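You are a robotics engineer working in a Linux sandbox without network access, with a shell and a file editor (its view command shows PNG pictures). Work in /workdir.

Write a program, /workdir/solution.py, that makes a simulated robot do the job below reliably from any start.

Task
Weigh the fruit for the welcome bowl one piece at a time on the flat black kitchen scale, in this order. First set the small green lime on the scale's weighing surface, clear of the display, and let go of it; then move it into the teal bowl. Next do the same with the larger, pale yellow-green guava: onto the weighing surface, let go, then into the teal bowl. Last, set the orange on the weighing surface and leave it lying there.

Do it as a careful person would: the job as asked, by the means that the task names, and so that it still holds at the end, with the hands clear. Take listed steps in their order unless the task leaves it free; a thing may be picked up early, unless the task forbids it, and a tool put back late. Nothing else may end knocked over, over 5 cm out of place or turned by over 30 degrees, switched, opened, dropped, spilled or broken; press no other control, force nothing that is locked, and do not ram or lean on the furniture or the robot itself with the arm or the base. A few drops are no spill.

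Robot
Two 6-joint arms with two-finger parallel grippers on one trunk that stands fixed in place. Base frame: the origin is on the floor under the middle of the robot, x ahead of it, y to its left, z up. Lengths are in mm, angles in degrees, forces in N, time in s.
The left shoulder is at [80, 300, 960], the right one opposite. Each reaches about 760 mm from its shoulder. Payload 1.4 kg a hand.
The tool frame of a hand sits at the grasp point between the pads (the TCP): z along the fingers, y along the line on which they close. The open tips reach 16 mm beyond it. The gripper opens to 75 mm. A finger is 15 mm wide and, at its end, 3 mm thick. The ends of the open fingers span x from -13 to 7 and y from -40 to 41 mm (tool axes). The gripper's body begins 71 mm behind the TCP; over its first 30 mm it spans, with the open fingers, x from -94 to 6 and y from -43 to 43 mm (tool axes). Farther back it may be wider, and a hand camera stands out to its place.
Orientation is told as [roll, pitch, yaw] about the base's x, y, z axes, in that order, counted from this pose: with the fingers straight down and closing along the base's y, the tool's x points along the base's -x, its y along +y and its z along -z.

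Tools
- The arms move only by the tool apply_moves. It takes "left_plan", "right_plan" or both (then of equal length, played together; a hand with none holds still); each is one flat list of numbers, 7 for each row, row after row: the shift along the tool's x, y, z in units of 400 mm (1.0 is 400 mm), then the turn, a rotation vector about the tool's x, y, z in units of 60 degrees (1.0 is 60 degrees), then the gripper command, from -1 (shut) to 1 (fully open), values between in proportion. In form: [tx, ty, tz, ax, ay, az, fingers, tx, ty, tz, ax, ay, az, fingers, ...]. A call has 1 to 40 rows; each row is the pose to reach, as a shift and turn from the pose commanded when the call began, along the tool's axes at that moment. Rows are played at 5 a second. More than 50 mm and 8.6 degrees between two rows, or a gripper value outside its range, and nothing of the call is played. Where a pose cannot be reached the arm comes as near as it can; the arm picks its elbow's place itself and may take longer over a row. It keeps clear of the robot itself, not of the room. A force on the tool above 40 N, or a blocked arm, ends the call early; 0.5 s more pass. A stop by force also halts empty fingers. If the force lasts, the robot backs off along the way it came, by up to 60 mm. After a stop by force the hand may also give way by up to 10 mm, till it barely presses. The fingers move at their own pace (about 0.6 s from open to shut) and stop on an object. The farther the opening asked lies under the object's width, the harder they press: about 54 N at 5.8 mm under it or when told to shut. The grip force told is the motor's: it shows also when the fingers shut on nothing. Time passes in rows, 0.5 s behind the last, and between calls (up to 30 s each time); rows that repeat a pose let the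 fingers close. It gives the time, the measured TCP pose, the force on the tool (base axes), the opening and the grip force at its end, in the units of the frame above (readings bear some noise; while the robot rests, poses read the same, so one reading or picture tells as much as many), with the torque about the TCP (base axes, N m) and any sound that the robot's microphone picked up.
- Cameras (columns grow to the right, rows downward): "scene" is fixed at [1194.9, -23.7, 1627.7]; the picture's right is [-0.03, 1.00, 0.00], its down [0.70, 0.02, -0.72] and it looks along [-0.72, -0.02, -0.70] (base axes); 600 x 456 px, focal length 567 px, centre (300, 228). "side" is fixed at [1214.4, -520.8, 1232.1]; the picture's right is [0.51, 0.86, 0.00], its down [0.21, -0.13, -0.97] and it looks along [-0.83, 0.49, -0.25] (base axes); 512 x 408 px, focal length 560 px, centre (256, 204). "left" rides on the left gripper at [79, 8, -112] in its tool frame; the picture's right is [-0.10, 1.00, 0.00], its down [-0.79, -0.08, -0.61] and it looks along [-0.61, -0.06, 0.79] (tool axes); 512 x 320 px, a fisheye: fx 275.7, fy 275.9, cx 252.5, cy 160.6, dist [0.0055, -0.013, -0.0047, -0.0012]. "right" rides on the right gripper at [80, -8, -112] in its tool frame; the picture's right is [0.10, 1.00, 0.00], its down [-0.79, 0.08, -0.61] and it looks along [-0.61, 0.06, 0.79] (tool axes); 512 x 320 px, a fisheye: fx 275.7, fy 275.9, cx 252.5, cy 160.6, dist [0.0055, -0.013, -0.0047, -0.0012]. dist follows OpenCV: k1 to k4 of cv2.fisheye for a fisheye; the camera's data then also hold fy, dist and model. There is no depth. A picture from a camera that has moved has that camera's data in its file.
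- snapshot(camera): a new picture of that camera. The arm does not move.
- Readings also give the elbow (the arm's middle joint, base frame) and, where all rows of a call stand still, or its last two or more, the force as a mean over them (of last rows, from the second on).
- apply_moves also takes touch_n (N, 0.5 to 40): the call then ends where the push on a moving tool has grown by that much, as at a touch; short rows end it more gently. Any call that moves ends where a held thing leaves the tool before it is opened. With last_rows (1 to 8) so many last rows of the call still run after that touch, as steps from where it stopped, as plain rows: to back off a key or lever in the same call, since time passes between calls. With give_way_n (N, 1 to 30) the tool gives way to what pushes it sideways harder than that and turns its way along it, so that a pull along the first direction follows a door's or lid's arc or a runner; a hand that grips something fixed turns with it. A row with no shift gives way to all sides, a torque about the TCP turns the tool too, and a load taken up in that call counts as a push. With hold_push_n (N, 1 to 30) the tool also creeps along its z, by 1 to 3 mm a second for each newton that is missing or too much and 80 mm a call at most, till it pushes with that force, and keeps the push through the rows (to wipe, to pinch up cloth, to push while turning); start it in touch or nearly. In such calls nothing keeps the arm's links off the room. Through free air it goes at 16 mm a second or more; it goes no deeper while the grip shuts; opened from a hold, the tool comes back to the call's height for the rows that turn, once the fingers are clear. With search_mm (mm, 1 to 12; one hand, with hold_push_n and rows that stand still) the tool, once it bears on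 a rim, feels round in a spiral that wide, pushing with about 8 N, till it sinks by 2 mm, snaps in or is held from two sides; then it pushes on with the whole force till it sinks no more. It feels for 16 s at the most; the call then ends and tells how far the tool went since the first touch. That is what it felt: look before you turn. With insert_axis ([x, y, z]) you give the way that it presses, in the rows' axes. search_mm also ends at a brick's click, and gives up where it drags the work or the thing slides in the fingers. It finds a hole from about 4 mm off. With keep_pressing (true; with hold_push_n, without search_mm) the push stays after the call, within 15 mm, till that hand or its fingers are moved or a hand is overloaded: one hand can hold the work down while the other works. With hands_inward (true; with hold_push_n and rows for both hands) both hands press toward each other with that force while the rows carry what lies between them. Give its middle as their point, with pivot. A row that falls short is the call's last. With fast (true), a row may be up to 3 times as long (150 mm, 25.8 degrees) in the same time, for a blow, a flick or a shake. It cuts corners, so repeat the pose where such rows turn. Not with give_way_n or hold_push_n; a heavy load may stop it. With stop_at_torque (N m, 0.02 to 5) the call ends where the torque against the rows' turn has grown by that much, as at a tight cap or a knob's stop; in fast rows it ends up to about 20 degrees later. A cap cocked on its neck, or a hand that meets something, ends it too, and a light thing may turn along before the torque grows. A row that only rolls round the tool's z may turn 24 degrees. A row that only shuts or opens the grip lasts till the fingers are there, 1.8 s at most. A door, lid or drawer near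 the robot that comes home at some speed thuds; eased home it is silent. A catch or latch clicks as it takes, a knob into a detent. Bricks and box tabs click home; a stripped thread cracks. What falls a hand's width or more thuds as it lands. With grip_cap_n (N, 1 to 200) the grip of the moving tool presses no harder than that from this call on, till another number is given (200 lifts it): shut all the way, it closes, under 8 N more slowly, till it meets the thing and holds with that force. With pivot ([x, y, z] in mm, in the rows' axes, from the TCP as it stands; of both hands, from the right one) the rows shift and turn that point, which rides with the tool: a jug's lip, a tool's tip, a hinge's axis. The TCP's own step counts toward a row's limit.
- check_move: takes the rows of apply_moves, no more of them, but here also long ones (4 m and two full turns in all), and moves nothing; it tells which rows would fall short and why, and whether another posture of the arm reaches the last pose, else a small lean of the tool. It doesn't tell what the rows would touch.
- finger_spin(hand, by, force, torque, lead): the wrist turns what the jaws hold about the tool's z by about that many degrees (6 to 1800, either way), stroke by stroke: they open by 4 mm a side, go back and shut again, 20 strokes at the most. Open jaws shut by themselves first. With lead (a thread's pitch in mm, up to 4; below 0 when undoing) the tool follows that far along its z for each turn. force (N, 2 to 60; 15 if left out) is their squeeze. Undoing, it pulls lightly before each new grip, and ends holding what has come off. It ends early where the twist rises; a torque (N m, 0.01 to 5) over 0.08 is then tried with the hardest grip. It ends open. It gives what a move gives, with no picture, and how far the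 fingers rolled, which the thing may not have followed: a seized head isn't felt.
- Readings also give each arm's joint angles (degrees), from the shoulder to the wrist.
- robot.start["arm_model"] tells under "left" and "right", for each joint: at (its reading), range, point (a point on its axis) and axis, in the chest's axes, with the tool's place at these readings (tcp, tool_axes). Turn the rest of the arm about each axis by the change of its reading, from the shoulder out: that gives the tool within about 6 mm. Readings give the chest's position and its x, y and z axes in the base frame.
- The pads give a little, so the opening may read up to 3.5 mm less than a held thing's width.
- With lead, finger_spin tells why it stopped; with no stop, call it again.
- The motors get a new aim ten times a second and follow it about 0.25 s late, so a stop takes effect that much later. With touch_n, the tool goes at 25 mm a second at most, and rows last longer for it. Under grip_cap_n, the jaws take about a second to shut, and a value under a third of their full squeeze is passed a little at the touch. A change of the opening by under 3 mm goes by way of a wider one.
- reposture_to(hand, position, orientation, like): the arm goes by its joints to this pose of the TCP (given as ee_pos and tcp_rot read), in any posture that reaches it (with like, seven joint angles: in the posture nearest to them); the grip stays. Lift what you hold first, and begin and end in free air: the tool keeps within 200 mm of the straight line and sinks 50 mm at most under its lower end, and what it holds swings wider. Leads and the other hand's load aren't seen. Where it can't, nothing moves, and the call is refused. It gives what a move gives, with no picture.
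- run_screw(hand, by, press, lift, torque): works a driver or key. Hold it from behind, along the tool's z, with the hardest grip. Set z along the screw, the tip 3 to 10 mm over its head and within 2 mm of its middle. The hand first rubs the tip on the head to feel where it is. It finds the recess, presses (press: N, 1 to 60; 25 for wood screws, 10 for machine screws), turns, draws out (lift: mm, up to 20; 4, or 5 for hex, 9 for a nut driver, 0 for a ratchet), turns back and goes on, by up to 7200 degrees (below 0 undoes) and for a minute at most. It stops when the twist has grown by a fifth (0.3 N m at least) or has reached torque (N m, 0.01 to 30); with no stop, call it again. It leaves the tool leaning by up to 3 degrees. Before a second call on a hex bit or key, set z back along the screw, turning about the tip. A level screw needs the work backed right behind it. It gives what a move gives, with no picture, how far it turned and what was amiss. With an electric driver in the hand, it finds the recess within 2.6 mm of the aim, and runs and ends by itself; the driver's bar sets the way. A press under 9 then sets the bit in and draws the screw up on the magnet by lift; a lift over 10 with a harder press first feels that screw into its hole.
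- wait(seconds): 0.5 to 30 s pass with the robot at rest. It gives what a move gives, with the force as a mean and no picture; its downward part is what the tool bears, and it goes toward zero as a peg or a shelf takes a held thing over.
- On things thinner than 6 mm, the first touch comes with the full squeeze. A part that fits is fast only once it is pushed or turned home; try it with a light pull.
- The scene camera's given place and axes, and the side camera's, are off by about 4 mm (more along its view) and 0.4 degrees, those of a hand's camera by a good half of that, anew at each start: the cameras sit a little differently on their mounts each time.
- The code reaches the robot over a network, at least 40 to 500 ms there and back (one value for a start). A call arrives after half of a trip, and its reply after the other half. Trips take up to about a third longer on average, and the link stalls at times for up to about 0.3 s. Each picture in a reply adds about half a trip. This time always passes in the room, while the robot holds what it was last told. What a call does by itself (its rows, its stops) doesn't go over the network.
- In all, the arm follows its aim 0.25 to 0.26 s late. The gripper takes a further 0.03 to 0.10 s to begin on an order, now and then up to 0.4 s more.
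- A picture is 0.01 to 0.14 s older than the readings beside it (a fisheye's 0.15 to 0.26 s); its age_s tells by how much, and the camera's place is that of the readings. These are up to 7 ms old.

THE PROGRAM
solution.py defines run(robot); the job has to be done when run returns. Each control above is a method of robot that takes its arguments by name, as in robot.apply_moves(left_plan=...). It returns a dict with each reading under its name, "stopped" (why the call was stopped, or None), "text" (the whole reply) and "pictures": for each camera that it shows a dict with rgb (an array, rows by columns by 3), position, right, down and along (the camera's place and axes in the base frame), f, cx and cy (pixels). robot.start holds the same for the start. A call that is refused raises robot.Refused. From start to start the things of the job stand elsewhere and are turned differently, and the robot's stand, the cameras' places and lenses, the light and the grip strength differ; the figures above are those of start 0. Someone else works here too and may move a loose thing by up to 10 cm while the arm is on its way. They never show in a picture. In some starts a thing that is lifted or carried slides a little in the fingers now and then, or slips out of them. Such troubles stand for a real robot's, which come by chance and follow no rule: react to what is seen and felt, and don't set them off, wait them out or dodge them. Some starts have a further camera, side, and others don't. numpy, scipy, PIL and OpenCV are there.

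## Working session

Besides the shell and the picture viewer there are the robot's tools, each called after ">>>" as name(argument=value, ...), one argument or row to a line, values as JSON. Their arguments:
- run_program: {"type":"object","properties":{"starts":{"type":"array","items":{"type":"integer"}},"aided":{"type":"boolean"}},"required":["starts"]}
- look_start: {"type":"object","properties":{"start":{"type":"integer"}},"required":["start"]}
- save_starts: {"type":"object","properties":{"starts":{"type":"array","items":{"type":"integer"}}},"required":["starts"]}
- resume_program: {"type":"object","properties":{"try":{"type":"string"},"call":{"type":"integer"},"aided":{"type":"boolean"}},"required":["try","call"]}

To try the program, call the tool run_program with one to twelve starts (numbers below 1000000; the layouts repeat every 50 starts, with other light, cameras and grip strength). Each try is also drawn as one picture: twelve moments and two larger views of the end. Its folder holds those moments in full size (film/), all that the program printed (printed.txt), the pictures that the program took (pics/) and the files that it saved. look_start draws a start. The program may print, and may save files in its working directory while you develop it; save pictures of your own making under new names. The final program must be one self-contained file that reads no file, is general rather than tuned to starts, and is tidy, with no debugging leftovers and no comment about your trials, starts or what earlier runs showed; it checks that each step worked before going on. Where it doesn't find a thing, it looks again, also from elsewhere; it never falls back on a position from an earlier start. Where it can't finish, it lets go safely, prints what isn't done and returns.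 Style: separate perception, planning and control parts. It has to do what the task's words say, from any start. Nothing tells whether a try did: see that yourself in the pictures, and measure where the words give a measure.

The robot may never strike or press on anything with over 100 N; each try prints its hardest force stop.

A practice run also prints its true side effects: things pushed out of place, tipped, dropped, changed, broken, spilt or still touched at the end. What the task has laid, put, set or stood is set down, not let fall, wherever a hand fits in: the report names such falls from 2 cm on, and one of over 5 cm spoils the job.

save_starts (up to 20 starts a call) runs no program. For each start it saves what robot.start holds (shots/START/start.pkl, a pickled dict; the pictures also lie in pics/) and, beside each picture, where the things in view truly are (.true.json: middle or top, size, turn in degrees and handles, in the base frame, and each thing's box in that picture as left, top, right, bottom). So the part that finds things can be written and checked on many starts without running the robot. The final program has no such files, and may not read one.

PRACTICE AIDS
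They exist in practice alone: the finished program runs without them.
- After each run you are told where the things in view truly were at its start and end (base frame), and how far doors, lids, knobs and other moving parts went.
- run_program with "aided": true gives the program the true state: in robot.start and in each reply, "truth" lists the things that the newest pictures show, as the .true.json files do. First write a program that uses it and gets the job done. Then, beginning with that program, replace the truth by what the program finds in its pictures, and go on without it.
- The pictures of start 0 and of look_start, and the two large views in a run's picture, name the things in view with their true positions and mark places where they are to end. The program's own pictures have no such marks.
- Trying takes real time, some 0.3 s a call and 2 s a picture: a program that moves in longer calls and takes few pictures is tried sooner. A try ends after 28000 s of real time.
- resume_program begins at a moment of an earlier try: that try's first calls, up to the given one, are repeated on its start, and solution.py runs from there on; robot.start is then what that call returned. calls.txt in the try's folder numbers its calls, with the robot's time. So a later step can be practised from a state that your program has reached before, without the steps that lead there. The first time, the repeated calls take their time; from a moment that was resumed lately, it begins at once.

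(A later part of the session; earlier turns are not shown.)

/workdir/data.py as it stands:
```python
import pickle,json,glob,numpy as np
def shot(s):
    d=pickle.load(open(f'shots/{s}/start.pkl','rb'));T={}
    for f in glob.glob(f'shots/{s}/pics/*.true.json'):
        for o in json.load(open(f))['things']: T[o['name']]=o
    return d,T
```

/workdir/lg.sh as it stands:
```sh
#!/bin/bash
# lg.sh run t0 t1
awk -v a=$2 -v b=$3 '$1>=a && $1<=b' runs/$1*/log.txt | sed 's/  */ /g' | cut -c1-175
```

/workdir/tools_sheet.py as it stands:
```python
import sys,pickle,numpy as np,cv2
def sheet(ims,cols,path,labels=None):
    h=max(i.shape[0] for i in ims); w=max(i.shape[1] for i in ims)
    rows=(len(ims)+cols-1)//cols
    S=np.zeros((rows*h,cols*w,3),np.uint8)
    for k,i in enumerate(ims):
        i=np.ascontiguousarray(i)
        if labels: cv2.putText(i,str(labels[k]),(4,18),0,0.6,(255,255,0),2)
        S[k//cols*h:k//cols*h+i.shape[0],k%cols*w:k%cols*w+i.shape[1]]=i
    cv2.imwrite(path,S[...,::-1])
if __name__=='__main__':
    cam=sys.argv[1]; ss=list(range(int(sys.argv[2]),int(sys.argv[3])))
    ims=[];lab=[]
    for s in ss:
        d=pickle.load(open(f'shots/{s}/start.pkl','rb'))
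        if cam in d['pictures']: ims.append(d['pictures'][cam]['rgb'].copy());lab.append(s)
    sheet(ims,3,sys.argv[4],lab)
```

```bash
cd /workdir && cat parts/p5_control.py
```

```text
# ======================================================================================
# Control: one arm
# ======================================================================================

class Hand:
    """Plays joint paths on one soft arm and works its gripper."""

    FRICTION = np.array([0.15, 0.8, 0.6, 0.5, 0.25, 0.2]) * DEG    # by how much a moving joint trails its aim
    HOME = np.array([0, 5, 96, 79, 0, 0]) * DEG

    def __init__(self, robot, belief, side):
        self.robot, self.belief, self.side = robot, belief, side
        self.arm = belief.arms[side]
        self.aim = belief.joints[side].copy()
        self.aim_is_exact = False
        self.friction, self.sag = self.FRICTION.copy(), np.zeros(6)
        self.sag_doubt = 1.0 * DEG
        self.fingers = 1.0
        self.squeeze = min(fruit.squeeze for fruit in FRUITS.values())
        self.hold = None

    @property
    def width(self):
        return self.belief.openings[self.side]

    @property
    def is_home(self):
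        return self.aim_is_exact and np.abs(self.belief.joints[self.side] - self.HOME).max() < 3 * DEG

    def play(self, aims):
        """Send motor joint vectors as rows."""
        for first in range(0, len(aims), 40):
            (origin, frame), (tcp, axes) = self.arm.pose(self.aim), self.arm.pose(aims[first:first + 40])
            turns = Rotation.from_matrix(frame.T @ axes).as_rotvec(degrees=True)
            rows = np.c_[(tcp - origin) @ frame / 400, turns / 60, np.full(len(tcp), self.fingers)]
            reply = self.robot.apply_moves(**{self.side + "_plan": rows.ravel().tolist()}, grip_cap_n=self.squeeze)
            self.belief.note_reading(reply)
            if reply["stopped"]:
                self.aim, self.aim_is_exact = self.belief.joints[self.side].copy(), False
                raise Setback(reply["stopped"])
            self.aim = aims[first:first + 40][-1]

    def follow(self, path, step=16.0, pressing=False):
        """Move along true joint vectors, by step mm a row at most, leading each joint by what it will trail."""
        tcp, axes = self.arm.pose(path)
        lengths = np.maximum(np.linalg.norm(np.diff(tcp, axis=0), axis=1), 260 * angle_between(axes[1:], axes[:-1]))
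        run = np.r_[0, np.cumsum(lengths + 1e-6)]
        count = int(1.5 * run[-1] / step) + 2
        stops = ease(np.arange(1, count + 1) / count) * run[-1]
        goals = self.belief.motor_joints(self.side, np.stack([np.interp(stops, run, q) for q in path.T], -1))
        at, aims = self.belief.joints[self.side], [self.aim]
        first_lag, settled, against = at - self.aim, np.zeros(6), np.zeros(6)
        for goal in goals:
            share = 1 - np.exp(-np.abs(goal - at) / (0.6 * self.friction))
            settled, against = settled + share * (1 - settled), against + share * (np.sign(at - goal) - against)
            at, lag = goal, (1 - settled) * first_lag + settled * self.sag + against * self.friction
            aim = np.clip(goal - lag, self.arm.low + DEG, self.arm.high - DEG)
            aim[2] = max(aim[2], self.arm.straight + 6 * DEG)
            aims.append(aim)
        self.play(self.within_row_limits(np.array(aims + aims[-1:])))
        self.sag_doubt = np.hypot(self.sag_doubt, min(run[-1] / 200, 1.0) * 0.6 * DEG)
        if not pressing:
            self.learn_lag(self.belief.joints[self.side] - self.aim - lag, settled, against)

    def learn_lag(self, error, settled, against):
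        """Share out what the joints trailed otherwise than foreseen between their sag and their friction."""
        error = np.clip(error, -2 * DEG, 2 * DEG)
        by_sag, by_friction = self.sag_doubt ** 2 * settled, (0.25 * self.FRICTION) ** 2 * against
        spread = by_sag * settled + by_friction * against + (0.2 * self.FRICTION) ** 2
        self.sag = np.clip(self.sag + by_sag / spread * error, -3 * DEG, 3 * DEG)
        self.friction = np.clip(self.friction + by_friction / spread * error, 0.3 * self.FRICTION, 2.5 * self.FRICTION)
        self.sag_doubt = 0.12 * DEG

    def within_row_limits(self, aims):
        """The aims after the first, with more between those that lie too far apart."""
        tcp, axes = self.arm.pose(aims)
        shifts, turns = np.linalg.norm(np.diff(tcp, axis=0), axis=1), angle_between(axes[1:], axes[:-1])
        sizes = np.maximum(shifts / 45, turns / (8 * DEG))
        return np.vstack([np.linspace(a, b, int(size) + 2)[1:] for a, b, size in zip(aims, aims[1:], sizes)])

    def set_opening(self, width):
        """The fingers go to this opening with the next move."""
        self.fingers = float(np.clip(2 * width / FULL_OPENING - 1, -1, 1))

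    def open(self, width):
        self.set_opening(width)
        self.play(np.tile(self.aim, (3, 1)))
        self.hold, self.sag_doubt = None, DEG

    def shut_on(self, name):
        """Close gently till the fingers stand. Tells whether the fruit is between them."""
        self.fingers, self.squeeze = -1.0, FRUITS[name].squeeze
        self.play(np.tile(self.aim, (6, 1)))
        for _ in range(6):
            width = self.width
            self.belief.note_reading(self.robot.wait(seconds=0.5))
            if width - self.width < 0.4:
                break
        self.sag_doubt = DEG
        return self.holds(name)

    def holds(self, name):
        return -11 < self.width - 2 * FRUITS[name].radius < 8 and self.width < FULL_OPENING - 1.2

    def reset_aim(self, q):
        """Go to a motor joint vector by the joints, which also makes the commanded pose known."""
        tcp, axes = self.arm.pose(q)
        angles = Rotation.from_matrix(axes @ FINGERS_DOWN.T).as_euler("xyz", degrees=True)
        self.belief.note_reading(self.robot.reposture_to(
            hand=self.side, position=tcp.tolist(), orientation=angles.tolist(), like=self.arm.to_reading(q).tolist()))
        self.aim, self.aim_is_exact = q.copy(), True


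# ======================================================================================
# Control: the job
# ======================================================================================

class Job:
    """The steps of the task, each done with checks and begun anew after a setback."""

    STEPS = (("lime", "scale"), ("lime", "bowl"), ("guava", "scale"), ("guava", "bowl"), ("orange", "scale"))
    ATTEMPTS = 8
    VIEWPOINTS = ((25, 380, 15), (35, 480, 33), (0, 380, 15), (50, 400, 20), (-20, 420, 22), (12, 540, 42),
                  (25, 270, 5))
    LAST_LOOK = 44.0         # how far before a fruit the hand is lined up by eye
    SET_DOWN_PRESS = 6.0     # mm by which the hand aims below the touch
    ROLL_PRESS = 8.0

    def __init__(self, robot):
        self.robot = robot
        self.belief = Belief(robot.start)
        self.planner = Planner(self.belief)
        self.hands = {side: Hand(robot, self.belief, side) for side in SIDES}
        self.fixed_cameras = [name for name in ("scene", "side") if name in robot.start["pictures"]]
        self.done, self.set_aside = set(), set()

    # ---- seeing

    def take_in(self, camera, picture):
        view = self.belief.open_view(camera, picture)
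        names = list(THINGS)
        for hand in self.hands.values():
            if hand.hold:
                names.remove(hand.hold.name)
                view.hide([self.held_place(hand)], [FRUITS[hand.hold.name].radius], slack=5)
        return set(self.belief.learn(view, names))

    def held_place(self, hand):
        tcp, axes = self.belief.tool_pose(hand.side)
        return tcp + axes @ hand.hold.offset

    def look(self, *cameras):
        """Take in new pictures. Gives the names of the things that they showed."""
        return set().union(*(self.take_in(camera, self.robot.snapshot(camera=camera)["pictures"][camera])
                             for camera in cameras))

    def survey(self, hand, viewpoint):
        self.travel(hand, self.planner.viewpoint(hand.side, *viewpoint))
        return self.look(hand.side)

    def find(self, *names):
        """Look for things with the fixed cameras, then with the hands from place after place."""
        missing = set(names) - self.look("scene")
        if missing:
            missing -= self.look(*self.fixed_cameras[1:])
        for viewpoint in self.VIEWPOINTS:
            for hand in sorted(self.hands.values(), key=lambda hand: hand.is_home):
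                if missing:
                    missing -= self.survey(hand, viewpoint)
            if missing and viewpoint == self.VIEWPOINTS[1]:
                self.belief.known -= missing
                missing -= self.look(*self.fixed_cameras)
        if missing:
            raise Unfinished("found no " + " and no ".join(sorted(missing)))

    def lies_on(self, name):
        place = self.belief.place(name)
        carrier = self.belief.carrier(place)
        on_pan = (np.abs(self.belief.on_scale(place) - PAN_CENTRE) < PAN_HALF - 0.6 * FRUITS[name].radius).all()
        return "scale's edge" if carrier == "scale" and not on_pan else carrier

    def resting_place(self, hand, name):
        """Watch a fruit till it lies still or in the bowl. Gives what it lies on."""
        before = None
        for _ in range(12):
            self.belief.note_reading(self.robot.wait(seconds=1.0))
            self.belief.loosen(name, 8.0)
            if self.lies_on(name) == "bowl" or name not in self.look(hand.side):
                self.find(name)
            place = self.belief.place(name)
            if self.lies_on(name) == "bowl" or before is not None and np.linalg.norm(place - before) < 2.5:
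                break
            before = place
        return self.lies_on(name)

    # ---- moving

    def travel(self, hand, goal):
        for other in self.hands.values():
            if other is not hand:
                self.park(other)
        hand.follow(self.planner.route(hand.side, goal, hand.hold), 26.0 if hand.hold else 38.0)

    def park(self, hand):
        if not hand.is_home:
            hand.follow(self.planner.route(hand.side, self.belief.true_joints(hand.side, hand.HOME), hand.hold), 38.0)

    def miss(self, hand, pose):
        """How far the hand is from a pose, along the tool's axes."""
        return (pose[0] - self.belief.tool_pose(hand.side)[0]) @ pose[1]

    def go(self, hand, pose, pressing=False):
        hand.follow(self.planner.line(hand.side, pose), pressing=pressing)

    def reach(self, hand, pose, tolerance, tries):
        """Go straight to a pose and correct what the soft arm leaves over."""
        for _ in range(tries):
            if (np.abs(self.miss(hand, pose)) < tolerance).all():
                return
            self.go(hand, pose)

    def approach(self, hand, stance, back, name, cameras, replan):
        """Stand off from a stance and plan it anew by what is seen from there, till both agree."""
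        for _ in range(4):
            self.travel(hand, self.planner.reachable(hand.side, stance.pose(back)))
            if name not in self.look(*cameras):
                self.find(name)
            stance = replan(stance)
            if stance is None:
                raise Setback(f"the hand can't get to the {name} as planned")
            tcp, axes = self.belief.tool_pose(hand.side)
            if np.linalg.norm(stance.pose(back)[0] - tcp) < 25 and angle_between(axes, stance.axes) < 12 * DEG:
                return stance
        raise Setback(f"the {name} doesn't stay in place")

    # ---- taking a fruit

    def follow_fruit(self, hand, name, stance):
        """Set the stance on the fruit as the hand's camera shows it."""
        if name not in self.look(hand.side):
            raise Setback(f"the {name} isn't before the hand")
        if np.linalg.norm(self.belief.place(name) - stance.centre) > 15:
            raise Setback(f"the {name} has moved")
        stance.centre = self.belief.place(name)

    def roll_closer(self, name, stance):
        """Lay the back of a finger on a fruit and draw it toward the robot as far as it stays on top."""
        hand, back = self.hands[stance.side], self.planner.ROLL_STAND_OFF
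        hand.set_opening(0.0)
        stance = self.approach(hand, stance, back, name, [hand.side], lambda like: self.planner.roll(name, like))
        self.reach(hand, stance.pose(14), [2.5, 5, 3], tries=3)
        self.follow_fruit(hand, name, stance)
        self.reach(hand, stance.pose(14), [2.5, 5, 3], tries=2)
        self.go(hand, stance.pose(-self.ROLL_PRESS), pressing=True)
        short = self.miss(hand, stance.pose(0))[2] * unit(stance.axes[:, 2] * [1, 1, 0])
        stroke = self.planner.stroke(stance.axes, stance.offset + short @ stance.axes)
        self.belief.expect(name, stance.centre + stroke / 2, 8.0)
        stance.centre = stance.centre - short + stroke
        self.go(hand, stance.pose(-self.ROLL_PRESS), pressing=True)
        self.go(hand, stance.pose(back))
        self.resting_place(hand, name)

    def plan_pick(self, name, target):
        """A stance to take a fruit. A far one is first rolled closer, and fruit in the way is set aside."""
        for _ in range(2 * self.ATTEMPTS):
            stance = self.planner.move(name, target)
            if stance and stance.cost < self.planner.STRAINED:
                return stance
            rolling = self.planner.roll(name)
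            blocker = self.planner.blocker(name, rolling or stance)
            if blocker and blocker not in self.set_aside:
                self.transfer(blocker, "counter")
                self.set_aside.add(blocker)
            elif rolling:
                self.roll_closer(name, rolling)
            elif stance:
                return stance
            else:
                break
        raise Unfinished(f"no arm can take the {name} to the {target}")

    def pick(self, name, target):
        stance = self.plan_pick(name, target)
        hand, wish = self.hands[stance.side], Hold(name, stance.offset, stance.axes[2])
        stance = self.approach(hand, stance, self.planner.PICK_STAND_OFF, name, [hand.side],
                               lambda like: self.planner.pick(hand.side, wish, like))
        hand.set_opening(stance.opening)
        slack = np.clip((stance.opening - 2 * FRUITS[name].radius) / 4, 0.8, 2.5)
        for _ in range(4):
            self.reach(hand, stance.pose(self.LAST_LOOK), [4, slack, 8], tries=3)
            self.follow_fruit(hand, name, stance)
            if (np.abs(self.miss(hand, stance.pose(self.LAST_LOOK))) < [6, 1.4 * slack, 12]).all():
                break
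        self.reach(hand, stance.pose(0), [3.5, 6, 4.5], tries=2)
        if (np.abs(self.miss(hand, stance.pose(0))) > [8, 9, 10]).any():
            raise Setback(f"the fingers didn't get round the {name}")
        if not hand.shut_on(name):
            raise Setback(f"the fingers missed the {name}")
        tcp, axes = self.belief.tool_pose(hand.side)
        hand.hold = Hold(name, (stance.centre - tcp) @ axes * [1, 0, 1], axes[2])
        hand.follow(self.planner.lift(hand.side, 32))
        return hand

    # ---- setting it down

    def check_hold(self, hand):
        if not hand.holds(hand.hold.name):
            raise Setback(f"the {hand.hold.name} has slipped out")

    def put(self, hand, target):
        """Set the held fruit down at the target; where this hand can't get there, on the counter."""
        name, back = hand.hold.name, self.planner.PUT_STAND_OFF
        self.check_hold(hand)
        stance = self.planner.put(hand.side, hand.hold, target)
        if stance is None and target != "counter":
            return self.put(hand, "counter")
        if stance is None:
            raise Unfinished(f"there is no room to set the {name} down")
        stance = self.approach(hand, stance, back, "scale" if target == "counter" else target, ["scene", hand.side],
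                               lambda like: self.planner.put(hand.side, hand.hold, target, like))
        self.reach(hand, stance.pose(16), 4, tries=2)
        self.check_hold(hand)
        if self.planner.touches_down(name, stance):
            height, stance.centre = stance.centre[2], stance.centre - self.SET_DOWN_PRESS * UP
            self.go(hand, stance.pose(0), pressing=True)
            if self.held_place(hand)[2] > height + 2:
                self.go(hand, stance.pose(0), pressing=True)
        else:
            self.reach(hand, stance.pose(0), 3.5, tries=2)
        if target == "bowl":
            self.belief.expect(name, self.belief.place("bowl"), 25.0)
        else:
            self.belief.expect(name, self.held_place(hand), 4.0)
        hand.open(stance.opening + 4)
        self.go(hand, stance.pose(back + 15))

    # ---- the steps

    def recover(self):
        """Free the hands after a setback. A fruit that one has lost is sought anew."""
        for hand in self.hands.values():
            if hand.hold and not hand.holds(hand.hold.name):
                self.belief.known.discard(hand.hold.name)
                hand.hold = None
            if not hand.is_home:
                if not hand.hold and 5 < hand.width < FULL_OPENING - 2:
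                    hand.open(hand.width + 12)
                if self.belief.tool_pose(hand.side)[0][2] < COUNTER_Z + 150:
                    hand.follow(self.planner.lift(hand.side, 50))
                if not hand.aim_is_exact:
                    hand.reset_aim(hand.aim)

    def transfer(self, name, target):
        """Bring a fruit to the target and see it lie there, free of the hand."""
        trouble = None
        for _ in range(self.ATTEMPTS):
            try:
                if trouble:
                    self.recover()
                    trouble = None
                hand = next((hand for hand in self.hands.values() if hand.hold), None)
                if hand is None:
                    self.find(name, "scale", "bowl")
                    if self.lies_on(name) == target == "bowl":
                        return
                    hand = self.pick(name, target)
                self.put(hand, target)
                if self.resting_place(hand, name) == target:
                    return
            except (Setback, self.robot.Refused) as setback:
                trouble = setback
        raise Unfinished(f"the {name} didn't get to the {target}" + (f" ({trouble})" if trouble else ""))

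    def get_ready(self):
        """Raise both hands and see the counter with every camera, which also tells their errors."""
        for camera in self.fixed_cameras:
            self.take_in(camera, self.robot.start["pictures"][camera])
        for hand in self.hands.values():
            hand.reset_aim(hand.HOME)
        for hand in (self.hands["right"], self.hands["left"]):
            for viewpoint in self.VIEWPOINTS[:2]:
                self.survey(hand, viewpoint)

    def misplaced(self):
        """With the hands out of the way, the last steps whose fruit no longer lies where it was put."""
        for hand in self.hands.values():
            self.park(hand)
        self.belief.note_reading(self.robot.wait(seconds=2.0))
        if not {"orange", "scale", "bowl"} <= self.look(*self.fixed_cameras):
            self.find("orange", "scale", "bowl")
        return [(name, target) for name, target in dict(self.STEPS).items() if self.lies_on(name) != target]

    def carry_out(self):
        self.get_ready()
        steps = self.STEPS
        for _ in range(3):
            for step in steps:
                self.transfer(*step)
                self.done.add(step)
            steps = self.misplaced()
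            self.done -= set(steps)
            if not steps:
                return
        raise Unfinished("the fruit doesn't stay where it is put")

    def withdraw(self):
        """Set down what a hand still holds and take both hands away."""
        for _ in range(3):
            try:
                self.recover()
                for hand in self.hands.values():
                    if hand.hold:
                        self.put(hand, "counter")
                    self.park(hand)
                return
            except (Unfinished, Setback, self.robot.Refused) as trouble:
                print(f"While withdrawing: {trouble}.")


def run(robot):
    job = Job(robot)
    try:
        job.carry_out()
        for hand in job.hands.values():
            job.park(hand)
        print("Done: the lime and the guava are weighed and in the bowl, and the orange lies on the scale.")
    except (Unfinished, Setback, robot.Refused) as trouble:
        print(f"Stopped: {trouble}.")
        job.withdraw()
        undone = [f"{name} to the {target}" for name, target in job.STEPS if (name, target) not in job.done]
        print("Not done:", ", ".join(undone) or "the last check")
```

```bash
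cd /workdir && cat debug_tail.py; cat vs.py; cat scan.py; cat summ.py
```

```text
# ---------------------------------------------------------------- DEBUG (not in the final file)
import pickle as _pk, time as _tm, functools as _ft
np.set_printoptions(suppress=True, linewidth=200, precision=1)
_TN={'lime':'lime','guava':'guava','orange':'orange','bowl':'welcome fruit bowl','scale':'kitchen scale','bottle':'body lotion bottle'}
_G={'t':0,'truth':{},'n':0,'log':[],'last':None}
_logf=open('log.txt','w')
def _p(*a): print('%6.1f'%_G['t'],*a,file=_logf,flush=True)
class _R:
    def __init__(s,r): s._r=r;s.start=r.start;s.Refused=r.Refused
    def __getattr__(s,k):
        f=getattr(s._r,k)
        def g(**kw):
            t0=_tm.time();r=f(**kw);_G['n']+=1;kk=k+kw.get('camera','');_G.setdefault('T',{}).setdefault(kk,[]).append(_tm.time()-t0)
            if 'time_s' in r: _G['t']=r['time_s']
            if r.get('truth'): _G['truth']={o['name']:o for o in r['truth']}
            if k!='snapshot':
                _G['last']=r
                for l in r['text'].split('\n'):
                    if not l.startswith(('left_','right_','time_s','chest','stops so far')) and 'joints allow' not in l: _p('   #%d text:'%_G['n'],l[:230])
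            return r
        return g
def _wrap(cls,name,pre=None,post=None):
    f=getattr(cls,name)
    def g(*a,**k):
        if pre: pre(*a,**k)
        try: r=f(*a,**k)
        except Setback as e:
            if not getattr(e,'told',0): e.told=1;_p('SETBACK',e);print('setback at %.0f s: %s'%(_G['t'],str(e)[:90]))
            raise
        if post: post(r,*a,**k)
        return r
    setattr(cls,name,g)
def _st(st,b):
    if st is None: return 'NONE'
    k=b.arms[st.side];q=k.solve(*st.pose(0))
    return '%s at %s tilt%.0f yaw%.0f roll%.0f bend%.0f off%s way%s c%.0f'%(st.side,st.centre,np.arccos(-st.axes[2,2])/DEG,q[4]/DEG,q[5]/DEG,(q[2]-k.straight)/DEG,st.offset,st.way,st.cost)
def _learned(S,b,view,names):
    im=np.clip(view.rgb*255,0,255).astype(np.uint8).copy()
    im[view.hidden>0]=im[view.hidden>0]//4*3+np.array([0,0,60],np.uint8)
    for s in S.values():
        fr=b.frames(view,b.mean)[s.kind];r=unit(fr[0]+s.points@fr[1].T-view.position);n=s.normals@view.axes.T
        for u in view.project(view.position+r-n*(r*n).sum(1)[:,None]): cv2.circle(im,tuple(int(round(x)) for x in u),1,(255,0,255),-1)
    cv2.putText(im,'#%d %s %.0fs'%(_G['n'],view.name,_G['t']),(4,18),0,.6,(255,255,0),2)
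    cv2.imwrite('v%03d.jpg'%_G['n'],im[...,::-1])
    T=_G['truth']
    _p('  #%d look'%_G['n'],view.name,' '.join(n+('*' if n in S else '')+(str((b.place(n)-T[_TN[n]]['centre']).round().astype(int)[:3 if n in FRUITS else 2].tolist()).replace(' ','') if _TN[n] in T else str(b.place(n).round().astype(int)[:2].tolist()).replace(' ','')) for n in names if n in b.known))
_wrap(Belief,'learn',post=_learned)
_wrap(Job,'transfer',pre=lambda j,*a:(_p('==== TRANSFER',*a),a[1]=='counter' and print('aside at %.0f s'%_G['t'])))
_wrap(Job,'pick',pre=lambda j,*a:_p('== pick',*a))
_wrap(Job,'put',pre=lambda j,h,t:_p('== put',t,h.hold.offset))
_wrap(Job,'find',pre=lambda j,*a:_p(' find',*a))
_wrap(Job,'recover',pre=lambda j:_p('== recover'))
_wrap(Job,'roll_closer',pre=lambda j,n,st:(_p('== roll',n),print('roll at %.0f s'%_G['t'])))
_wrap(Job,'misplaced',post=lambda r,j:_p('== misplaced',r))
def _keep(j,cam,pic):
    import copy
    _G.setdefault('looks',[]).append((_G['n'],cam,{k:v for k,v in pic.items() if k!='rgb'},copy.deepcopy({k:v for k,v in j.belief.__dict__.items() if k!='arms'}),{s:h.hold and dict(h.hold.__dict__) for s,h in j.hands.items()},_G['truth']))
_wrap(Job,'take_in',pre=_keep)
_wrap(Hand,'play',post=lambda r,h,aims:_G.setdefault('moves',[]).append((_G['n'],h.side,aims.copy(),h.belief.joints[h.side].copy(),h.hold and h.hold.name,_G['last'][h.side+'_wrist_force'],h.width,_G['last'][h.side+'_gripper_force'])))
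_wrap(Job,'resting_place',post=lambda r,j,h,n:_p(' rests on',r,j.belief.place(n)))
_wrap(Job,'approach',pre=lambda j,h,st,*a:_p(' stance',_st(st,j.belief)),post=lambda st,j,*a:_p(' STANCE',_st(st,j.belief)))
_wrap(Job,'reach',post=lambda r,j,h,pose,*a,**k:_p('  #%d reached, miss'%_G['n'],j.miss(h,pose),'F',_G['last'][h.side+'_wrist_force'],'w',h.width))
_wrap(Hand,'follow',post=lambda r,h,path,*a,**k:_p('   #%d moved %.0f miss'%(_G['n'],np.linalg.norm(np.subtract(*h.arm.pose(path[[0,-1]])[0]))),h.arm.pose(path[-1])[0]-h.belief.tool_pose(h.side)[0],'lag',(h.belief.joints[h.side]-h.aim)/DEG,'w%.1f'%h.width,'PRESS' if k.get('pressing') else ''))
_wrap(Hand,'shut_on',post=lambda r,h,n:_p('  #%d shut'%_G['n'],h.width,_G['last'][h.side+'_gripper_force']))
_wrap(Hand,'open',post=lambda r,h,w:_p('  #%d open'%_G['n'],h.width))
_run=run
def run(robot):
    t=_tm.time();c=_tm.process_time()
    try: _run(_R(robot))
    finally: _pk.dump({k:_G.get(k) for k in ('looks','moves')}|{'start':{k:(v if k!='pictures' else {c:{a:b for a,b in p.items() if a!='rgb'} for c,p in v.items()}) for k,v in robot.start.items()}},open('trace.pkl','wb'));_p({k:(len(v),round(sum(v))) for k,v in _G['T'].items()});print('robot time %.0f s, real %.0f s, cpu %.0f s, calls %d'%(_G['t'],_tm.time()-t,_tm.process_time()-c,_G['n']))
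import sys,cv2,glob
from tools_sheet import sheet
ims=[]
for a in sys.argv[1:]:
    if not a.isdigit() or '_' in a: d=glob.glob(f'runs/{a}')[0];continue
    ims.append(cv2.imread(f'{d}/v{int(a):03d}.jpg')[...,::-1])
sheet(ims,3 if len(ims)>4 else 2,'view/a.png')
import sys,glob,pickle,re,numpy as np
np.set_printoptions(suppress=True,precision=1,linewidth=200)
for d in sorted(sum((glob.glob(f'runs/{a}*') for a in sys.argv[1:]),[])):
    T=pickle.load(open(d+'/trace.pkl','rb'));last={};ev=[];held_since=set()
    for n,cam,pic,b,holds,truth in T['looks']:
        held={h['name'] for h in holds.values() if h};held_since|=held
        for k,o in truth.items():
            if 'centre' in o and k not in held:
                p=np.array(o['centre'])
                if k in last and np.linalg.norm(p-last[k])>6 and k not in held_since: ev.append('#%d %s %s'%(n,k[-6:],(p-last[k]).astype(int).tolist()))
                last[k]=p;held_since.discard(k)
    errs={}
    for l in open(d+'/log.txt'):
        if ' look ' in l and float(l.split()[0])>22:
            for k,v in re.findall(r'(\w+)\*\[([^\]]*)\]',l):
                e=np.abs([int(x) for x in v.split(',')]).max()
                if e<200: errs[k]=max(errs.get(k,0),e)
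    w=[];prev=None
    for n,side,aims,q,hold,F,width,gf in T['moves']:
        if hold and prev and prev[0]==hold and abs(width-prev[1])>0.8 and width<prev[1]+4: w.append('#%d %s %.1f>%.1f'%(n,hold,prev[1],width))
        prev=(hold,width) if hold else None
    print(d[5:],'side' in T['start']['pictures'],' '.join('%s%d'%(k[:2],v) for k,v in errs.items()),'|',' '.join(ev).replace(', ',','),'|',' '.join(w))
import sys,glob,re
for d in sorted(sum((glob.glob(f'runs/{a}*') for a in sys.argv[1:]),[])):
    L=[re.sub(' +',' ',l.rstrip()) for l in open(d+'/log.txt')];print('==',d)
    out='';st=''
    for i,l in enumerate(L):
        if 'TRANSFER' in l:
            if out: print(out)
            out=l.split('TRANSFER ')[1]+':'
        if 'STANCE' in l: st=re.search(r'STANCE (.).*tilt(\d+) yaw(\S+) roll(\S+) .* (c\S+)',l).expand(r'\1 t\2 r\4 \5')
        if ' shut ' in l:
            m=[x for x in L[:i] if 'reached' in x][-1];out+=' [%s miss%s w%s]'%(st,re.search(r'miss (\[.*?\])',m).group(1),l.split('shut ')[1])
        if ' open ' in l:
            m=[x for x in L[:i] if 'moved' in x][-1];out+=' -> [%s miss%s %s]'%(st,re.search(r'miss (\[.*?\])',m).group(1),m.split('] ')[-1])
        if 'SETBACK' in l or 'text:' in l: out+=' !!'+l[:110]
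    print(out)
```

```bash
cd /workdir && ls runs | grep 013; cat runs/013_start5028/printed.txt | head -40; ./lg.sh 013_start5028 0 140
```

```text
013_start10029
013_start1025
013_start123431
013_start173
013_start2076
013_start40080
013_start500032
013_start5028
013_start524
013_start71
013_start777783
013_start900034
setback at 133 s: the lime isn't before the hand
setback at 156 s: the fingers didn't get round the lime
setback at 159 s: stopped in row 3 (left hand): the force on the tool passed its limit at 40 N (the readings
setback at 189 s: stopped in row 7 (right hand): the arm was blocked (hand on the other arm); the commanded 
Stopped: the lime didn't get to the bowl (stopped in row 7 (right hand): the arm was blocked (hand on the other arm); the commanded pose is now the measured one).
While withdrawing: it found no way there; nothing moved.
While withdrawing: it found no way there; nothing moved.
While withdrawing: it found no way there; nothing moved.
Not done: lime to the bowl, guava to the scale, guava to the bowl, orange to the scale
robot time 195 s, real 502 s, cpu 35 s, calls 93
 0.0 #0 look scene scale*[502,-24] bowl*[746,-25] bottle*[617,226] lime*[524,148] guava*[687,-260] orange*[482,-277]
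 0.0 #0 look side scale*[504,-20] bowl*[746,-22] bottle*[618,229] lime*[526,151] guava*[688,-257] orange*[484,-273]
 6.9 #3 moved 194 miss [ 0.9 -0.8 0.6] lag [-0.1 -0.5 0.3 -0.1 0. 0.2] w75.2 
 6.9 #4 look right scale*[498,-15] bowl*[743,-18] bottle[615,234] lime[521,157] guava*[684,-253] orange*[479,-269]
 11.4 #5 moved 131 miss [-3.5 -1.6 -2.4] lag [-0. -0.2 -0.3 0.6 0.2 -0. ] w75.2 
 11.4 #6 look right scale*[498,-14] bowl*[743,-17] bottle[615,235] lime*[522,157] guava*[684,-252] orange[479,-268]
 17.3 #7 moved 319 miss [ 2.6 -1.5 0.8] lag [ 0.4 0.6 -0.3 -0.4 0.2 0.1] w75.2 
 20.2 #8 moved 192 miss [-0.4 0.6 0.5] lag [ 0.2 -0.1 -0.3 0.2 0.2 0. ] w75.0 
 20.2 #9 look left scale*[498,-15] bowl*[743,-18] bottle[615,235] lime*[522,158] guava[684,-253] orange*[479,-269]
 24.5 #10 moved 125 miss [-3.1 -2.9 -1.4] lag [ 0.3 -0.6 0.2 0.5 0.3 -0.4] w75.0 
 24.5 #11 look left scale*[498,-15] bowl*[743,-19] bottle[616,234] lime[522,157] guava*[685,-253] orange*[480,-269]
 24.5 ==== TRANSFER lime scale
 24.5 find lime scale bowl
 24.5 #12 look scene scale*[499,-15] bowl*[743,-18] bottle*[616,234] lime*[523,157] guava*[685,-253] orange*[480,-269]
 24.5 == pick lime scale
 24.5 stance left at [522.6 156.7 893.4] tilt48 yaw0 roll0 bend98 off[-0.7 0. 5.3] way[-0.7 0.2 0.7] c2
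 32.0 #13 moved 172 miss [ 2.2 -0.4 1.2] lag [-0.2 0.7 -0.3 0.3 -0.2 0. ] w75.0 
 32.0 #14 look left scale*[499,-16] bowl[743,-19] bottle[616,233] lime*[523,156] guava*[685,-253] orange*[481,-270]
 32.0 STANCE left at [522.6 156. 893.5] tilt42 yaw-0 roll-0 bend91 off[-0.5 0. 5.9] way[-0.6 0.2 0.7] c1
 36.2 #15 moved 58 miss [-1.4 -0.6 1.5] lag [-0.1 -0.5 0.4 -0.3 0.2 0.3] w65.9 
 36.2 #15 reached, miss [-0.2 -0.9 -1.9] F [-8.0, 2.0, -1.8] w 65.9
 36.2 #16 look left scale*[499,-16] bowl[743,-19] bottle[616,233] lime*[522,156] guava*[685,-254] orange[481,-270]
 40.0 #17 moved 42 miss [ 0.4 -0.3 0.8] lag [-0. -0.4 0.2 0.8 0.2 -0.2] w65.9 
 40.0 #17 reached, miss [-0.9 -0.2 -0.3] F [-3.8, 1.1, -0.2] w 65.9
 45.1 #19 shut 41.4 6.2
 47.3 #20 moved 33 miss [1.9 0.4 4.1] lag [-0.2 1.1 0.3 -0. 0.1 -0.2] w41.4 
 47.3 == put scale [-1.3 -0. 5.5]
 47.3 stance left at [498.8 -33.7 911.5] tilt38 yaw-0 roll-0 bend59 off[-1.3 -0. 5.5] way[-0.1 0.1 1. ] c-0
 51.6 #21 moved 195 miss [ 0.4 -2. -0.9] lag [ 0.3 -0.4 0.4 0.5 -0.1 -0.1] w41.4 
 51.6 #22 look scene scale*[499,-16] bowl*[743,-19] bottle*[616,233] guava*[685,-253] orange*[481,-270]
 51.6 #23 look left scale*[500,-17] bowl*[744,-20] bottle[616,232] guava[686,-254] orange*[482,-270]
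 51.6 STANCE left at [500. -34.5 911.5] tilt37 yaw-0 roll-0 bend58 off[-1.3 -0. 5.5] way[-0.1 0.1 1. ] c-0
 56.1 #24 moved 38 miss [-0.4 2.1 -2.1] lag [ 0.1 -0.4 -0.4 1. -0.4 0. ] w41.1 
 56.1 #24 reached, miss [2.5 1.4 0.8] F [0.4, 0.5, 0.9] w 41.1
 58.0 #25 moved 24 miss [-6.9 4.2 -9.7] lag [-0.2 -1.1 -0.1 -1.1 -0.3 -0.3] w41.1 PRESS
 59.6 #26 moved 13 miss [-6.7 4.4 -9.6] lag [-0. -1.2 0.2 -1.9 0.1 -0.3] w41.1 PRESS
 61.3 #27 open 59.3
 63.8 #28 moved 63 miss [-1.7 0.2 -1.6] lag [ 0. 0.4 1.2 -0.9 0.1 -0.3] w59.3 
 65.7 #30 look left scale*[500,-17] bowl*[745,-20] bottle[617,232] lime*[508,-42] guava*[686,-254] orange*[482,-270]
 68.8 #32 look left scale*[500,-17] bowl*[745,-21] bottle[617,232] lime*[507,-42] guava*[686,-254] orange*[482,-270]
 68.8 rests on scale [507.4 -41.6 912.2]
 68.8 ==== TRANSFER lime bowl
 68.8 find lime scale bowl
 68.8 #33 look scene scale*[500,-17] bowl*[745,-20] bottle*[617,232] lime*[508,-43] guava*[686,-254] orange*[482,-270]
 68.8 == pick lime bowl
 68.8 stance left at [507.7 -42.6 912. ] tilt29 yaw-0 roll0 bend30 off[0.9 0. 4.5] way[-0.4 0.3 0.9] c0
 75.1 #34 moved 37 miss [-0.5 -1.2 -1.1] lag [ 0.1 -1.4 2.3 -1.5 -0.4 -0. ] w59.3 
 75.1 #35 look left scale*[500,-17] bowl*[745,-21] bottle[617,231] lime*[508,-43] guava*[687,-255] orange*[482,-271]
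 75.1 STANCE left at [508. -42.8 911.9] tilt30 yaw0 roll0 bend30 off[0.9 0. 4.9] way[-0.4 0.3 0.9] c0
 79.0 #36 moved 56 miss [-0.5 2.5 -3.7] lag [ 0. -1.1 1.1 0.2 -0.3 -0.1] w65.0 
 79.0 #36 reached, miss [3.5 1.7 2.3] F [-6.5, 4.0, -2.1] w 65.0
 79.0 #37 look left scale*[501,-17] bowl[746,-21] bottle[618,231] lime*[508,-43] guava*[687,-255] orange*[482,-271]
 82.3 #38 moved 45 miss [-2.4 1.8 -3. ] lag [-0.1 -0.7 0.2 0.3 0.2 -0.3] w65.0 
 83.8 #39 moved 4 miss [-1.6 1.1 -0.7] lag [-0. 0.4 -0.6 0.3 0.4 -0.5] w65.0 
 83.8 #39 reached, miss [ 2. -0.1 -0.3] F [2.0, -2.8, -0.2] w 65.0
 89.0 #41 shut 40.3 9.3
 91.1 #42 moved 33 miss [ 1.9 -2.1 2.9] lag [-0. 0.9 1. -0.7 0.2 -0.2] w40.3 
 91.1 == put bowl [ 0.5 -0. 2.3]
 91.1 == put counter [ 0.5 -0. 2.3]
 91.1 stance left at [489.9 301. 893.5] tilt51 yaw0 roll0 bend115 off[ 0.5 -0. 2.3] way[-0.2 -0. 1. ] c3
 97.7 #43 moved 334 miss [ 0.5 -0.8 0.5] lag [-0.2 1. -0.6 1.3 -0.1 -0.1] w40.5 
 97.7 #44 look scene scale*[501,-17] bowl*[746,-21] bottle*[618,231] guava*[687,-255] orange*[482,-271]
 97.7 #45 look left scale*[501,-17] bowl*[746,-21] bottle[618,231] guava[687,-254] orange[482,-271]
 97.7 STANCE left at [489.8 299.1 893.5] tilt50 yaw-0 roll-0 bend114 off[ 0.5 -0. 2.3] way[-0.2 0. 1. ] c3
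 101.7 #46 moved 41 miss [2.1 0.9 4.5] lag [-0.1 -0.4 -0.4 1.3 -0.6 0.1] w40.5 
 103.2 #47 moved 5 miss [ 1.2 -0.2 3.3] lag [-0. 0.6 0.4 1.1 -0.1 0.2] w40.5 
 103.2 #47 reached, miss [-3.3 -0.2 -1.2] F [0.3, 0.2, -2.2] w 40.5
 104.9 #48 moved 19 miss [-2.4 0.8 -3.8] lag [ 0.1 -0.9 -0.5 0.6 0.1 0.3] w40.5 PRESS
 106.6 #49 open 59.5
 109.2 #50 moved 67 miss [-1. 0.8 -3.6] lag [-0.1 0.6 0.8 -0.9 0.1 -0.1] w59.5 
 111.1 #52 look left scale*[501,-17] bowl*[745,-21] bottle[617,231] lime*[497,299] guava[687,-255] orange[482,-271]
 114.0 #54 look left scale*[501,-17] bowl*[745,-21] bottle[618,231] lime*[497,299] guava[687,-255] orange[482,-271]
 114.0 rests on counter [497.5 298.8 893.9]
 114.0 find lime scale bowl
 114.0 #55 look scene scale*[501,-17] bowl*[746,-21] bottle*[618,231] lime*[497,300] guava*[687,-255] orange*[482,-271]
 114.0 == pick lime bowl
 114.0 stance right at [497.3 299.6 894.5] tilt77 yaw33 roll27 bend21 off[-0. 0. 9.] way[-0.9 -0.4 0.3] c41
 120.9 #56 moved 171 miss [ 2.9 -0.6 2.8] lag [ 0.1 -0.6 0.9 -0.4 0.2 -0. ] w59.5 
 127.6 #57 moved 572 miss [-12.2 9.8 3.5] lag [-1.1 -0.4 0.4 1.3 1.1 0.6] w74.7 
 127.6 #58 look right scale[501,-17] bowl[746,-21] bottle[618,231] lime*[497,300] guava[687,-255] orange[483,-271]
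 127.6 STANCE right at [497.3 299.7 894.6] tilt77 yaw33 roll27 bend21 off[0.2 0. 9. ] way[-0.9 -0.4 0.3] c39
 131.5 #59 moved 51 miss [13. -8.2 -8.1] lag [ 0.2 -1.6 2. -0.5 0.3 0.4] w65.5 
 133.2 #60 moved 17 miss [ 0.9 -0.9 -2. ] lag [ 0.2 -1.7 2. -0.6 -0.4 0.1] w65.5 
 133.2 #60 reached, miss [ 1.4 -1.7 0.9] F [-3.5, -5.4, 0.6] w 65.5
 133.2 #61 look right scale[501,-17] bowl[746,-21] bottle[618,231] lime[497,300] guava[687,-255] orange[483,-271]
 133.2 SETBACK the lime isn't before the hand
 133.2 == recover
 136.3 #62 open 74.5
 138.6 #63 moved 48 miss [ 0.3 4.5 21.4] lag [ 0.1 2.4 1.6 1.9 -0.1 -0.2] w74.5 
 138.6 find lime scale bowl
 138.6 #64 look scene scale*[501,-17] bowl*[746,-21] bottle*[618,231] lime*[497,300] guava*[687,-255] orange*[483,-271]
 138.6 == pick lime bowl
 138.6 stance right at [497.3 299.7 894.6] tilt77 yaw34 roll28 bend21 off[0.7 0. 9. ] way[-0.9 -0.4 0.2] c39
```

```bash
cd /workdir && ./lg.sh 013_start5028 140 200; cat load.py; cat t_plan3.py
```

```text
 143.7 #65 moved 50 miss [-14.2 4. -15.5] lag [-1.6 1.6 -1. 2.2 -1.1 -1.3] w75.2 
 143.7 #66 look right scale[501,-17] bowl[746,-21] bottle[618,231] lime*[498,300] guava[687,-255] orange[482,-271]
 143.7 STANCE right at [497.6 300. 894.6] tilt77 yaw33 roll28 bend20 off[0.8 0. 9. ] way[-0.9 -0.4 0.2] c39
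 147.4 #67 moved 54 miss [ 9.6 -9.5 -25.3] lag [ 0.1 -2.2 2.9 -2.1 0.4 -0.4] w65.0 
 149.1 #68 text: right hand out of reach, approached as far as the arm can: row 4 (row 4: the arm would meet the other arm; short by 5.0 mm and 1.0 degrees)
 149.1 #68 moved 29 miss [ 2.9 -4.9 -15.4] lag [ 0.6 -2.8 3.1 -2.6 0.8 0.3] w65.0 
 150.4 #69 text: right hand out of reach, approached as far as the arm can: row 2 (row 2: the arm would meet the other arm; short by 5.0 mm and 1.0 degrees)
 150.4 #69 moved 16 miss [ 1.8 -4.5 -13.5] lag [ 0.9 -3.2 3.1 -3.4 1. 0.5] w65.0 
 150.4 #69 reached, miss [10.9 -8.8 2.8] F [-3.6, -7.7, 1.3] w 65.0
 150.4 #70 look right scale[501,-17] bowl[746,-21] bottle[618,231] lime*[498,300] guava[687,-255] orange[482,-271]
 152.8 #71 moved 13 miss [-1.6 -0.8 -3. ] lag [ 0.8 -2.9 3. -3.2 0.9 0.5] w65.0 
 152.8 #71 reached, miss [ 3.2 -1.2 -1. ] F [-3.6, -5.3, 0.2] w 65.0
 152.8 #72 look right scale[502,-17] bowl[746,-21] bottle[619,231] lime*[498,300] guava[687,-254] orange[483,-270]
 154.9 #73 text: right hand out of reach, approached as far as the arm can: row 2 (row 2: the arm would meet the other arm; short by 8.0 mm and 0.0 degrees)
 154.9 #73 moved 46 miss [ 38.3 16.4 -11.1] lag [ 3.3 -16.6 28.8 -14.2 3. 1.4] w65.0 
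 156.0 #74 text: right hand out of reach, approached as far as the arm can: row 1 (row 1: the arm would meet the other arm; short by 28.0 mm and 3.0 degrees)
 156.0 #74 moved 43 miss [ 38.1 16.4 -11.2] lag [ 5.2 -17.3 29.8 -15.4 4.9 2.2] w65.0 
 156.0 #74 reached, miss [ 0.6 -2. 42.9] F [-2.2, -5.3, 0.4] w 65.0
 156.0 SETBACK the fingers didn't get round the lime
 156.0 == recover
 157.5 #75 open 74.9
 158.9 #76 text: right hand out of reach, approached as far as the arm can: row 3 (row 3: the arm would meet the other arm; short by 17.0 mm and 2.0 degrees)
 158.9 #76 text: stopped in row 3 (left hand): the force on the tool passed its limit at 40 N (the readings are from after the stop) (hand on the other arm); the commanded pos
 158.9 SETBACK stopped in row 3 (left hand): the force on the tool passed its limit at 40 N (the readings are from after the stop) (hand on the other arm); the commanded pose 
 158.9 == recover
 161.2 #77 moved 48 miss [ 2.3 9.2 47.9] lag [-0.1 2.9 0.3 0.7 -0.1 0.3] w74.9 
 161.2 == recover
 164.0 #78 moved 49 miss [ 4.8 12.2 42.7] lag [-0.2 3.9 1.7 2. -0.3 -0.2] w74.9 
 164.0 == recover
 166.6 #79 moved 50 miss [ 4.9 13.2 41.7] lag [-0.4 4.6 3.2 3.2 -0.8 -0.8] w74.9 
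 166.6 == recover
 168.5 #80 open 71.8
 171.2 #81 moved 68 miss [-14.5 -9. -1. ] lag [-0.2 -0.3 0.5 -0.6 -0.1 0.5] w71.7 
 173.4 #82 moved 52 miss [ -3.8 1.8 -46.9] lag [-0.4 0.4 2. -1.8 0.2 0.2] w74.9 
 174.6 find lime scale bowl
 174.6 #84 look scene scale*[502,-17] bowl*[746,-20] bottle*[619,231] lime*[498,300] guava*[687,-254] orange*[483,-270]
 174.6 == pick lime bowl
 174.6 stance right at [498.5 300.4 894.6] tilt77 yaw34 roll29 bend21 off[1.5 0. 9. ] way[-0.9 -0.4 0.2] c41
 179.1 #85 moved 67 miss [-3.8 -1.3 4.2] lag [-0.1 -1.4 0.6 -0.4 0.1 1. ] w71.7 
 182.0 #86 moved 196 miss [ -46.8 2.7 -118.4] lag [-1.3 -4.5 -3.3 -9.3 2. 2.3] w74.9 
 182.0 #87 look right scale[502,-17] bowl[746,-20] bottle[619,231] lime[498,300] guava[687,-254] orange[483,-270]
 182.0 find lime
 182.0 #88 look scene scale*[502,-17] bowl*[746,-20] bottle*[619,231] lime*[498,300] guava*[687,-254] orange*[483,-270]
 186.0 #89 moved 22 miss [ 6.1 -19.2 11.5] lag [ 1.5 1.4 2.7 -1.1 -5.3 -0.5] w71.7 
 188.8 #90 text: stopped in row 7 (right hand): the arm was blocked (hand on the other arm); the commanded pose is now the measured one
 188.8 SETBACK stopped in row 7 (right hand): the arm was blocked (hand on the other arm); the commanded pose is now the measured one
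 188.8 == recover
 190.2 #91 open 74.4
 192.7 #92 moved 64 miss [-12.8 5.7 6.4] lag [ 0.7 1.9 2.7 0.8 -6.2 -1.9] w74.4 
 192.7 == recover
 194.8 #93 text: left hand out of reach, approached as far as the arm can: row 4 (row 4: joint 4 at its end (1 is at the shoulder); short by 10.0 mm and 2.0 degrees)
 194.8 #93 moved 74 miss [-59.7 0.3 29. ] lag [ 0.5 9.6 2.6 0.6 -6.1 -1.9] w74.4 
 194.8 == recover
 194.8 {'reposture_to': (3, 9), 'apply_moves': (56, 307), 'snapshotright': (8, 36), 'snapshotleft': (12, 61), 'snapshotscene': (8, 23), 'wait': (6, 21)}
import glob,warnings
for f in sorted(glob.glob('/workdir/parts/p[0-4]*.py')): exec(compile(open(f).read(),f,'exec'),globals())
TN={'lime':'lime','guava':'guava','orange':'orange','bowl':'welcome fruit bowl','scale':'kitchen scale','bottle':'body lotion bottle'}
def draw(view,b,S):
    im=np.clip(view.rgb*255,0,255).astype(np.uint8).copy()
    im[view.hidden>0]=im[view.hidden>0]//2+np.array([0,0,60],np.uint8)
    for s in S.values():
        fr=b.frames(view,b.mean)[s.kind];r=unit(fr[0]+s.points@fr[1].T-view.position);n=s.normals@view.axes.T
        for u in view.project(view.position+r-n*(r*n).sum(1)[:,None]): cv2.circle(im,tuple(int(round(x)) for x in u),1,(255,0,255),-1)
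    return im
def true_belief(d,T):
    b=Belief(d)
    for n in THINGS:
        if TN[n] in T: b.expect(n,np.array(T[TN[n]]['centre'],float),1.0)
    return b
def show(st,b):
    if st is None: return 'NONE'
    k=b.arms[st.side];q=k.solve(*st.pose(0))
    return '%s t%.0f y%.0f r%.0f b%.0f off%s c%.0f'%(st.side[0],np.arccos(-st.axes[2,2])/DEG,q[4]/DEG,q[5]/DEG,(q[2]-k.straight)/DEG,st.offset.round().astype(int).tolist(),st.cost)
from load import *
from data import shot
import time,sys
def gap(st,b,names):
    q=b.arms[st.side].solve(*st.pose(0));return Room(b,names).arm_gap(st.side,q,st.opening)
def sh(st,b,names): return show(st,b)+(' g%.0f'%gap(st,b,names) if st else '')
for s in (map(int,sys.argv[1:]) if sys.argv[1:] else range(35)):
    d,T=shot(s);b=true_belief(d,T);P=Planner(b);t=time.time()
    r=b.arms['right'].radius(b.place('guava'))
    if r<690: 
        st=P.pick('right',Hold('guava'))
        if st is None or st.cost>15: print(s,'r%.0f'%r,sh(st,b,['guava']))
        continue
    out=[sh(P.pick('right',Hold('guava')),b,['guava']),sh(P.pick('right',Hold('guava'),['orange']),b,['guava','orange']),'ROLL '+sh(P.roll('guava'),b,['guava']),sh(P.roll('guava',['orange']),b,['guava','orange'])]
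    pt=P.put('right',Hold('orange'),'counter')
    print(s,'r%.0f'%r,b.place('guava')[:2],b.place('orange')[:2],' | '.join(out).replace(', ',','),'aside',pt.centre.round(),'c%.0f'%pt.cost)
```

```bash
cd /workdir && python vs.py 013_start5028 33 35 45 58 61 64 && python scan.py 013
```

```text
013_start10029 True  |  | 
013_start1025 True  |  | #72 guava 54.7>53.4
013_start123431 True  |  | 
013_start173 True  |  | #68 guava 54.9>53.7
013_start2076 True  |  | 
013_start40080 True  |  | 
013_start500032 True  |  | 
013_start5028 True  |  | 
013_start524 True  |  | 
013_start71 True  |  | 
013_start777783 True  |  | 
013_start900034 True  |  | 
```

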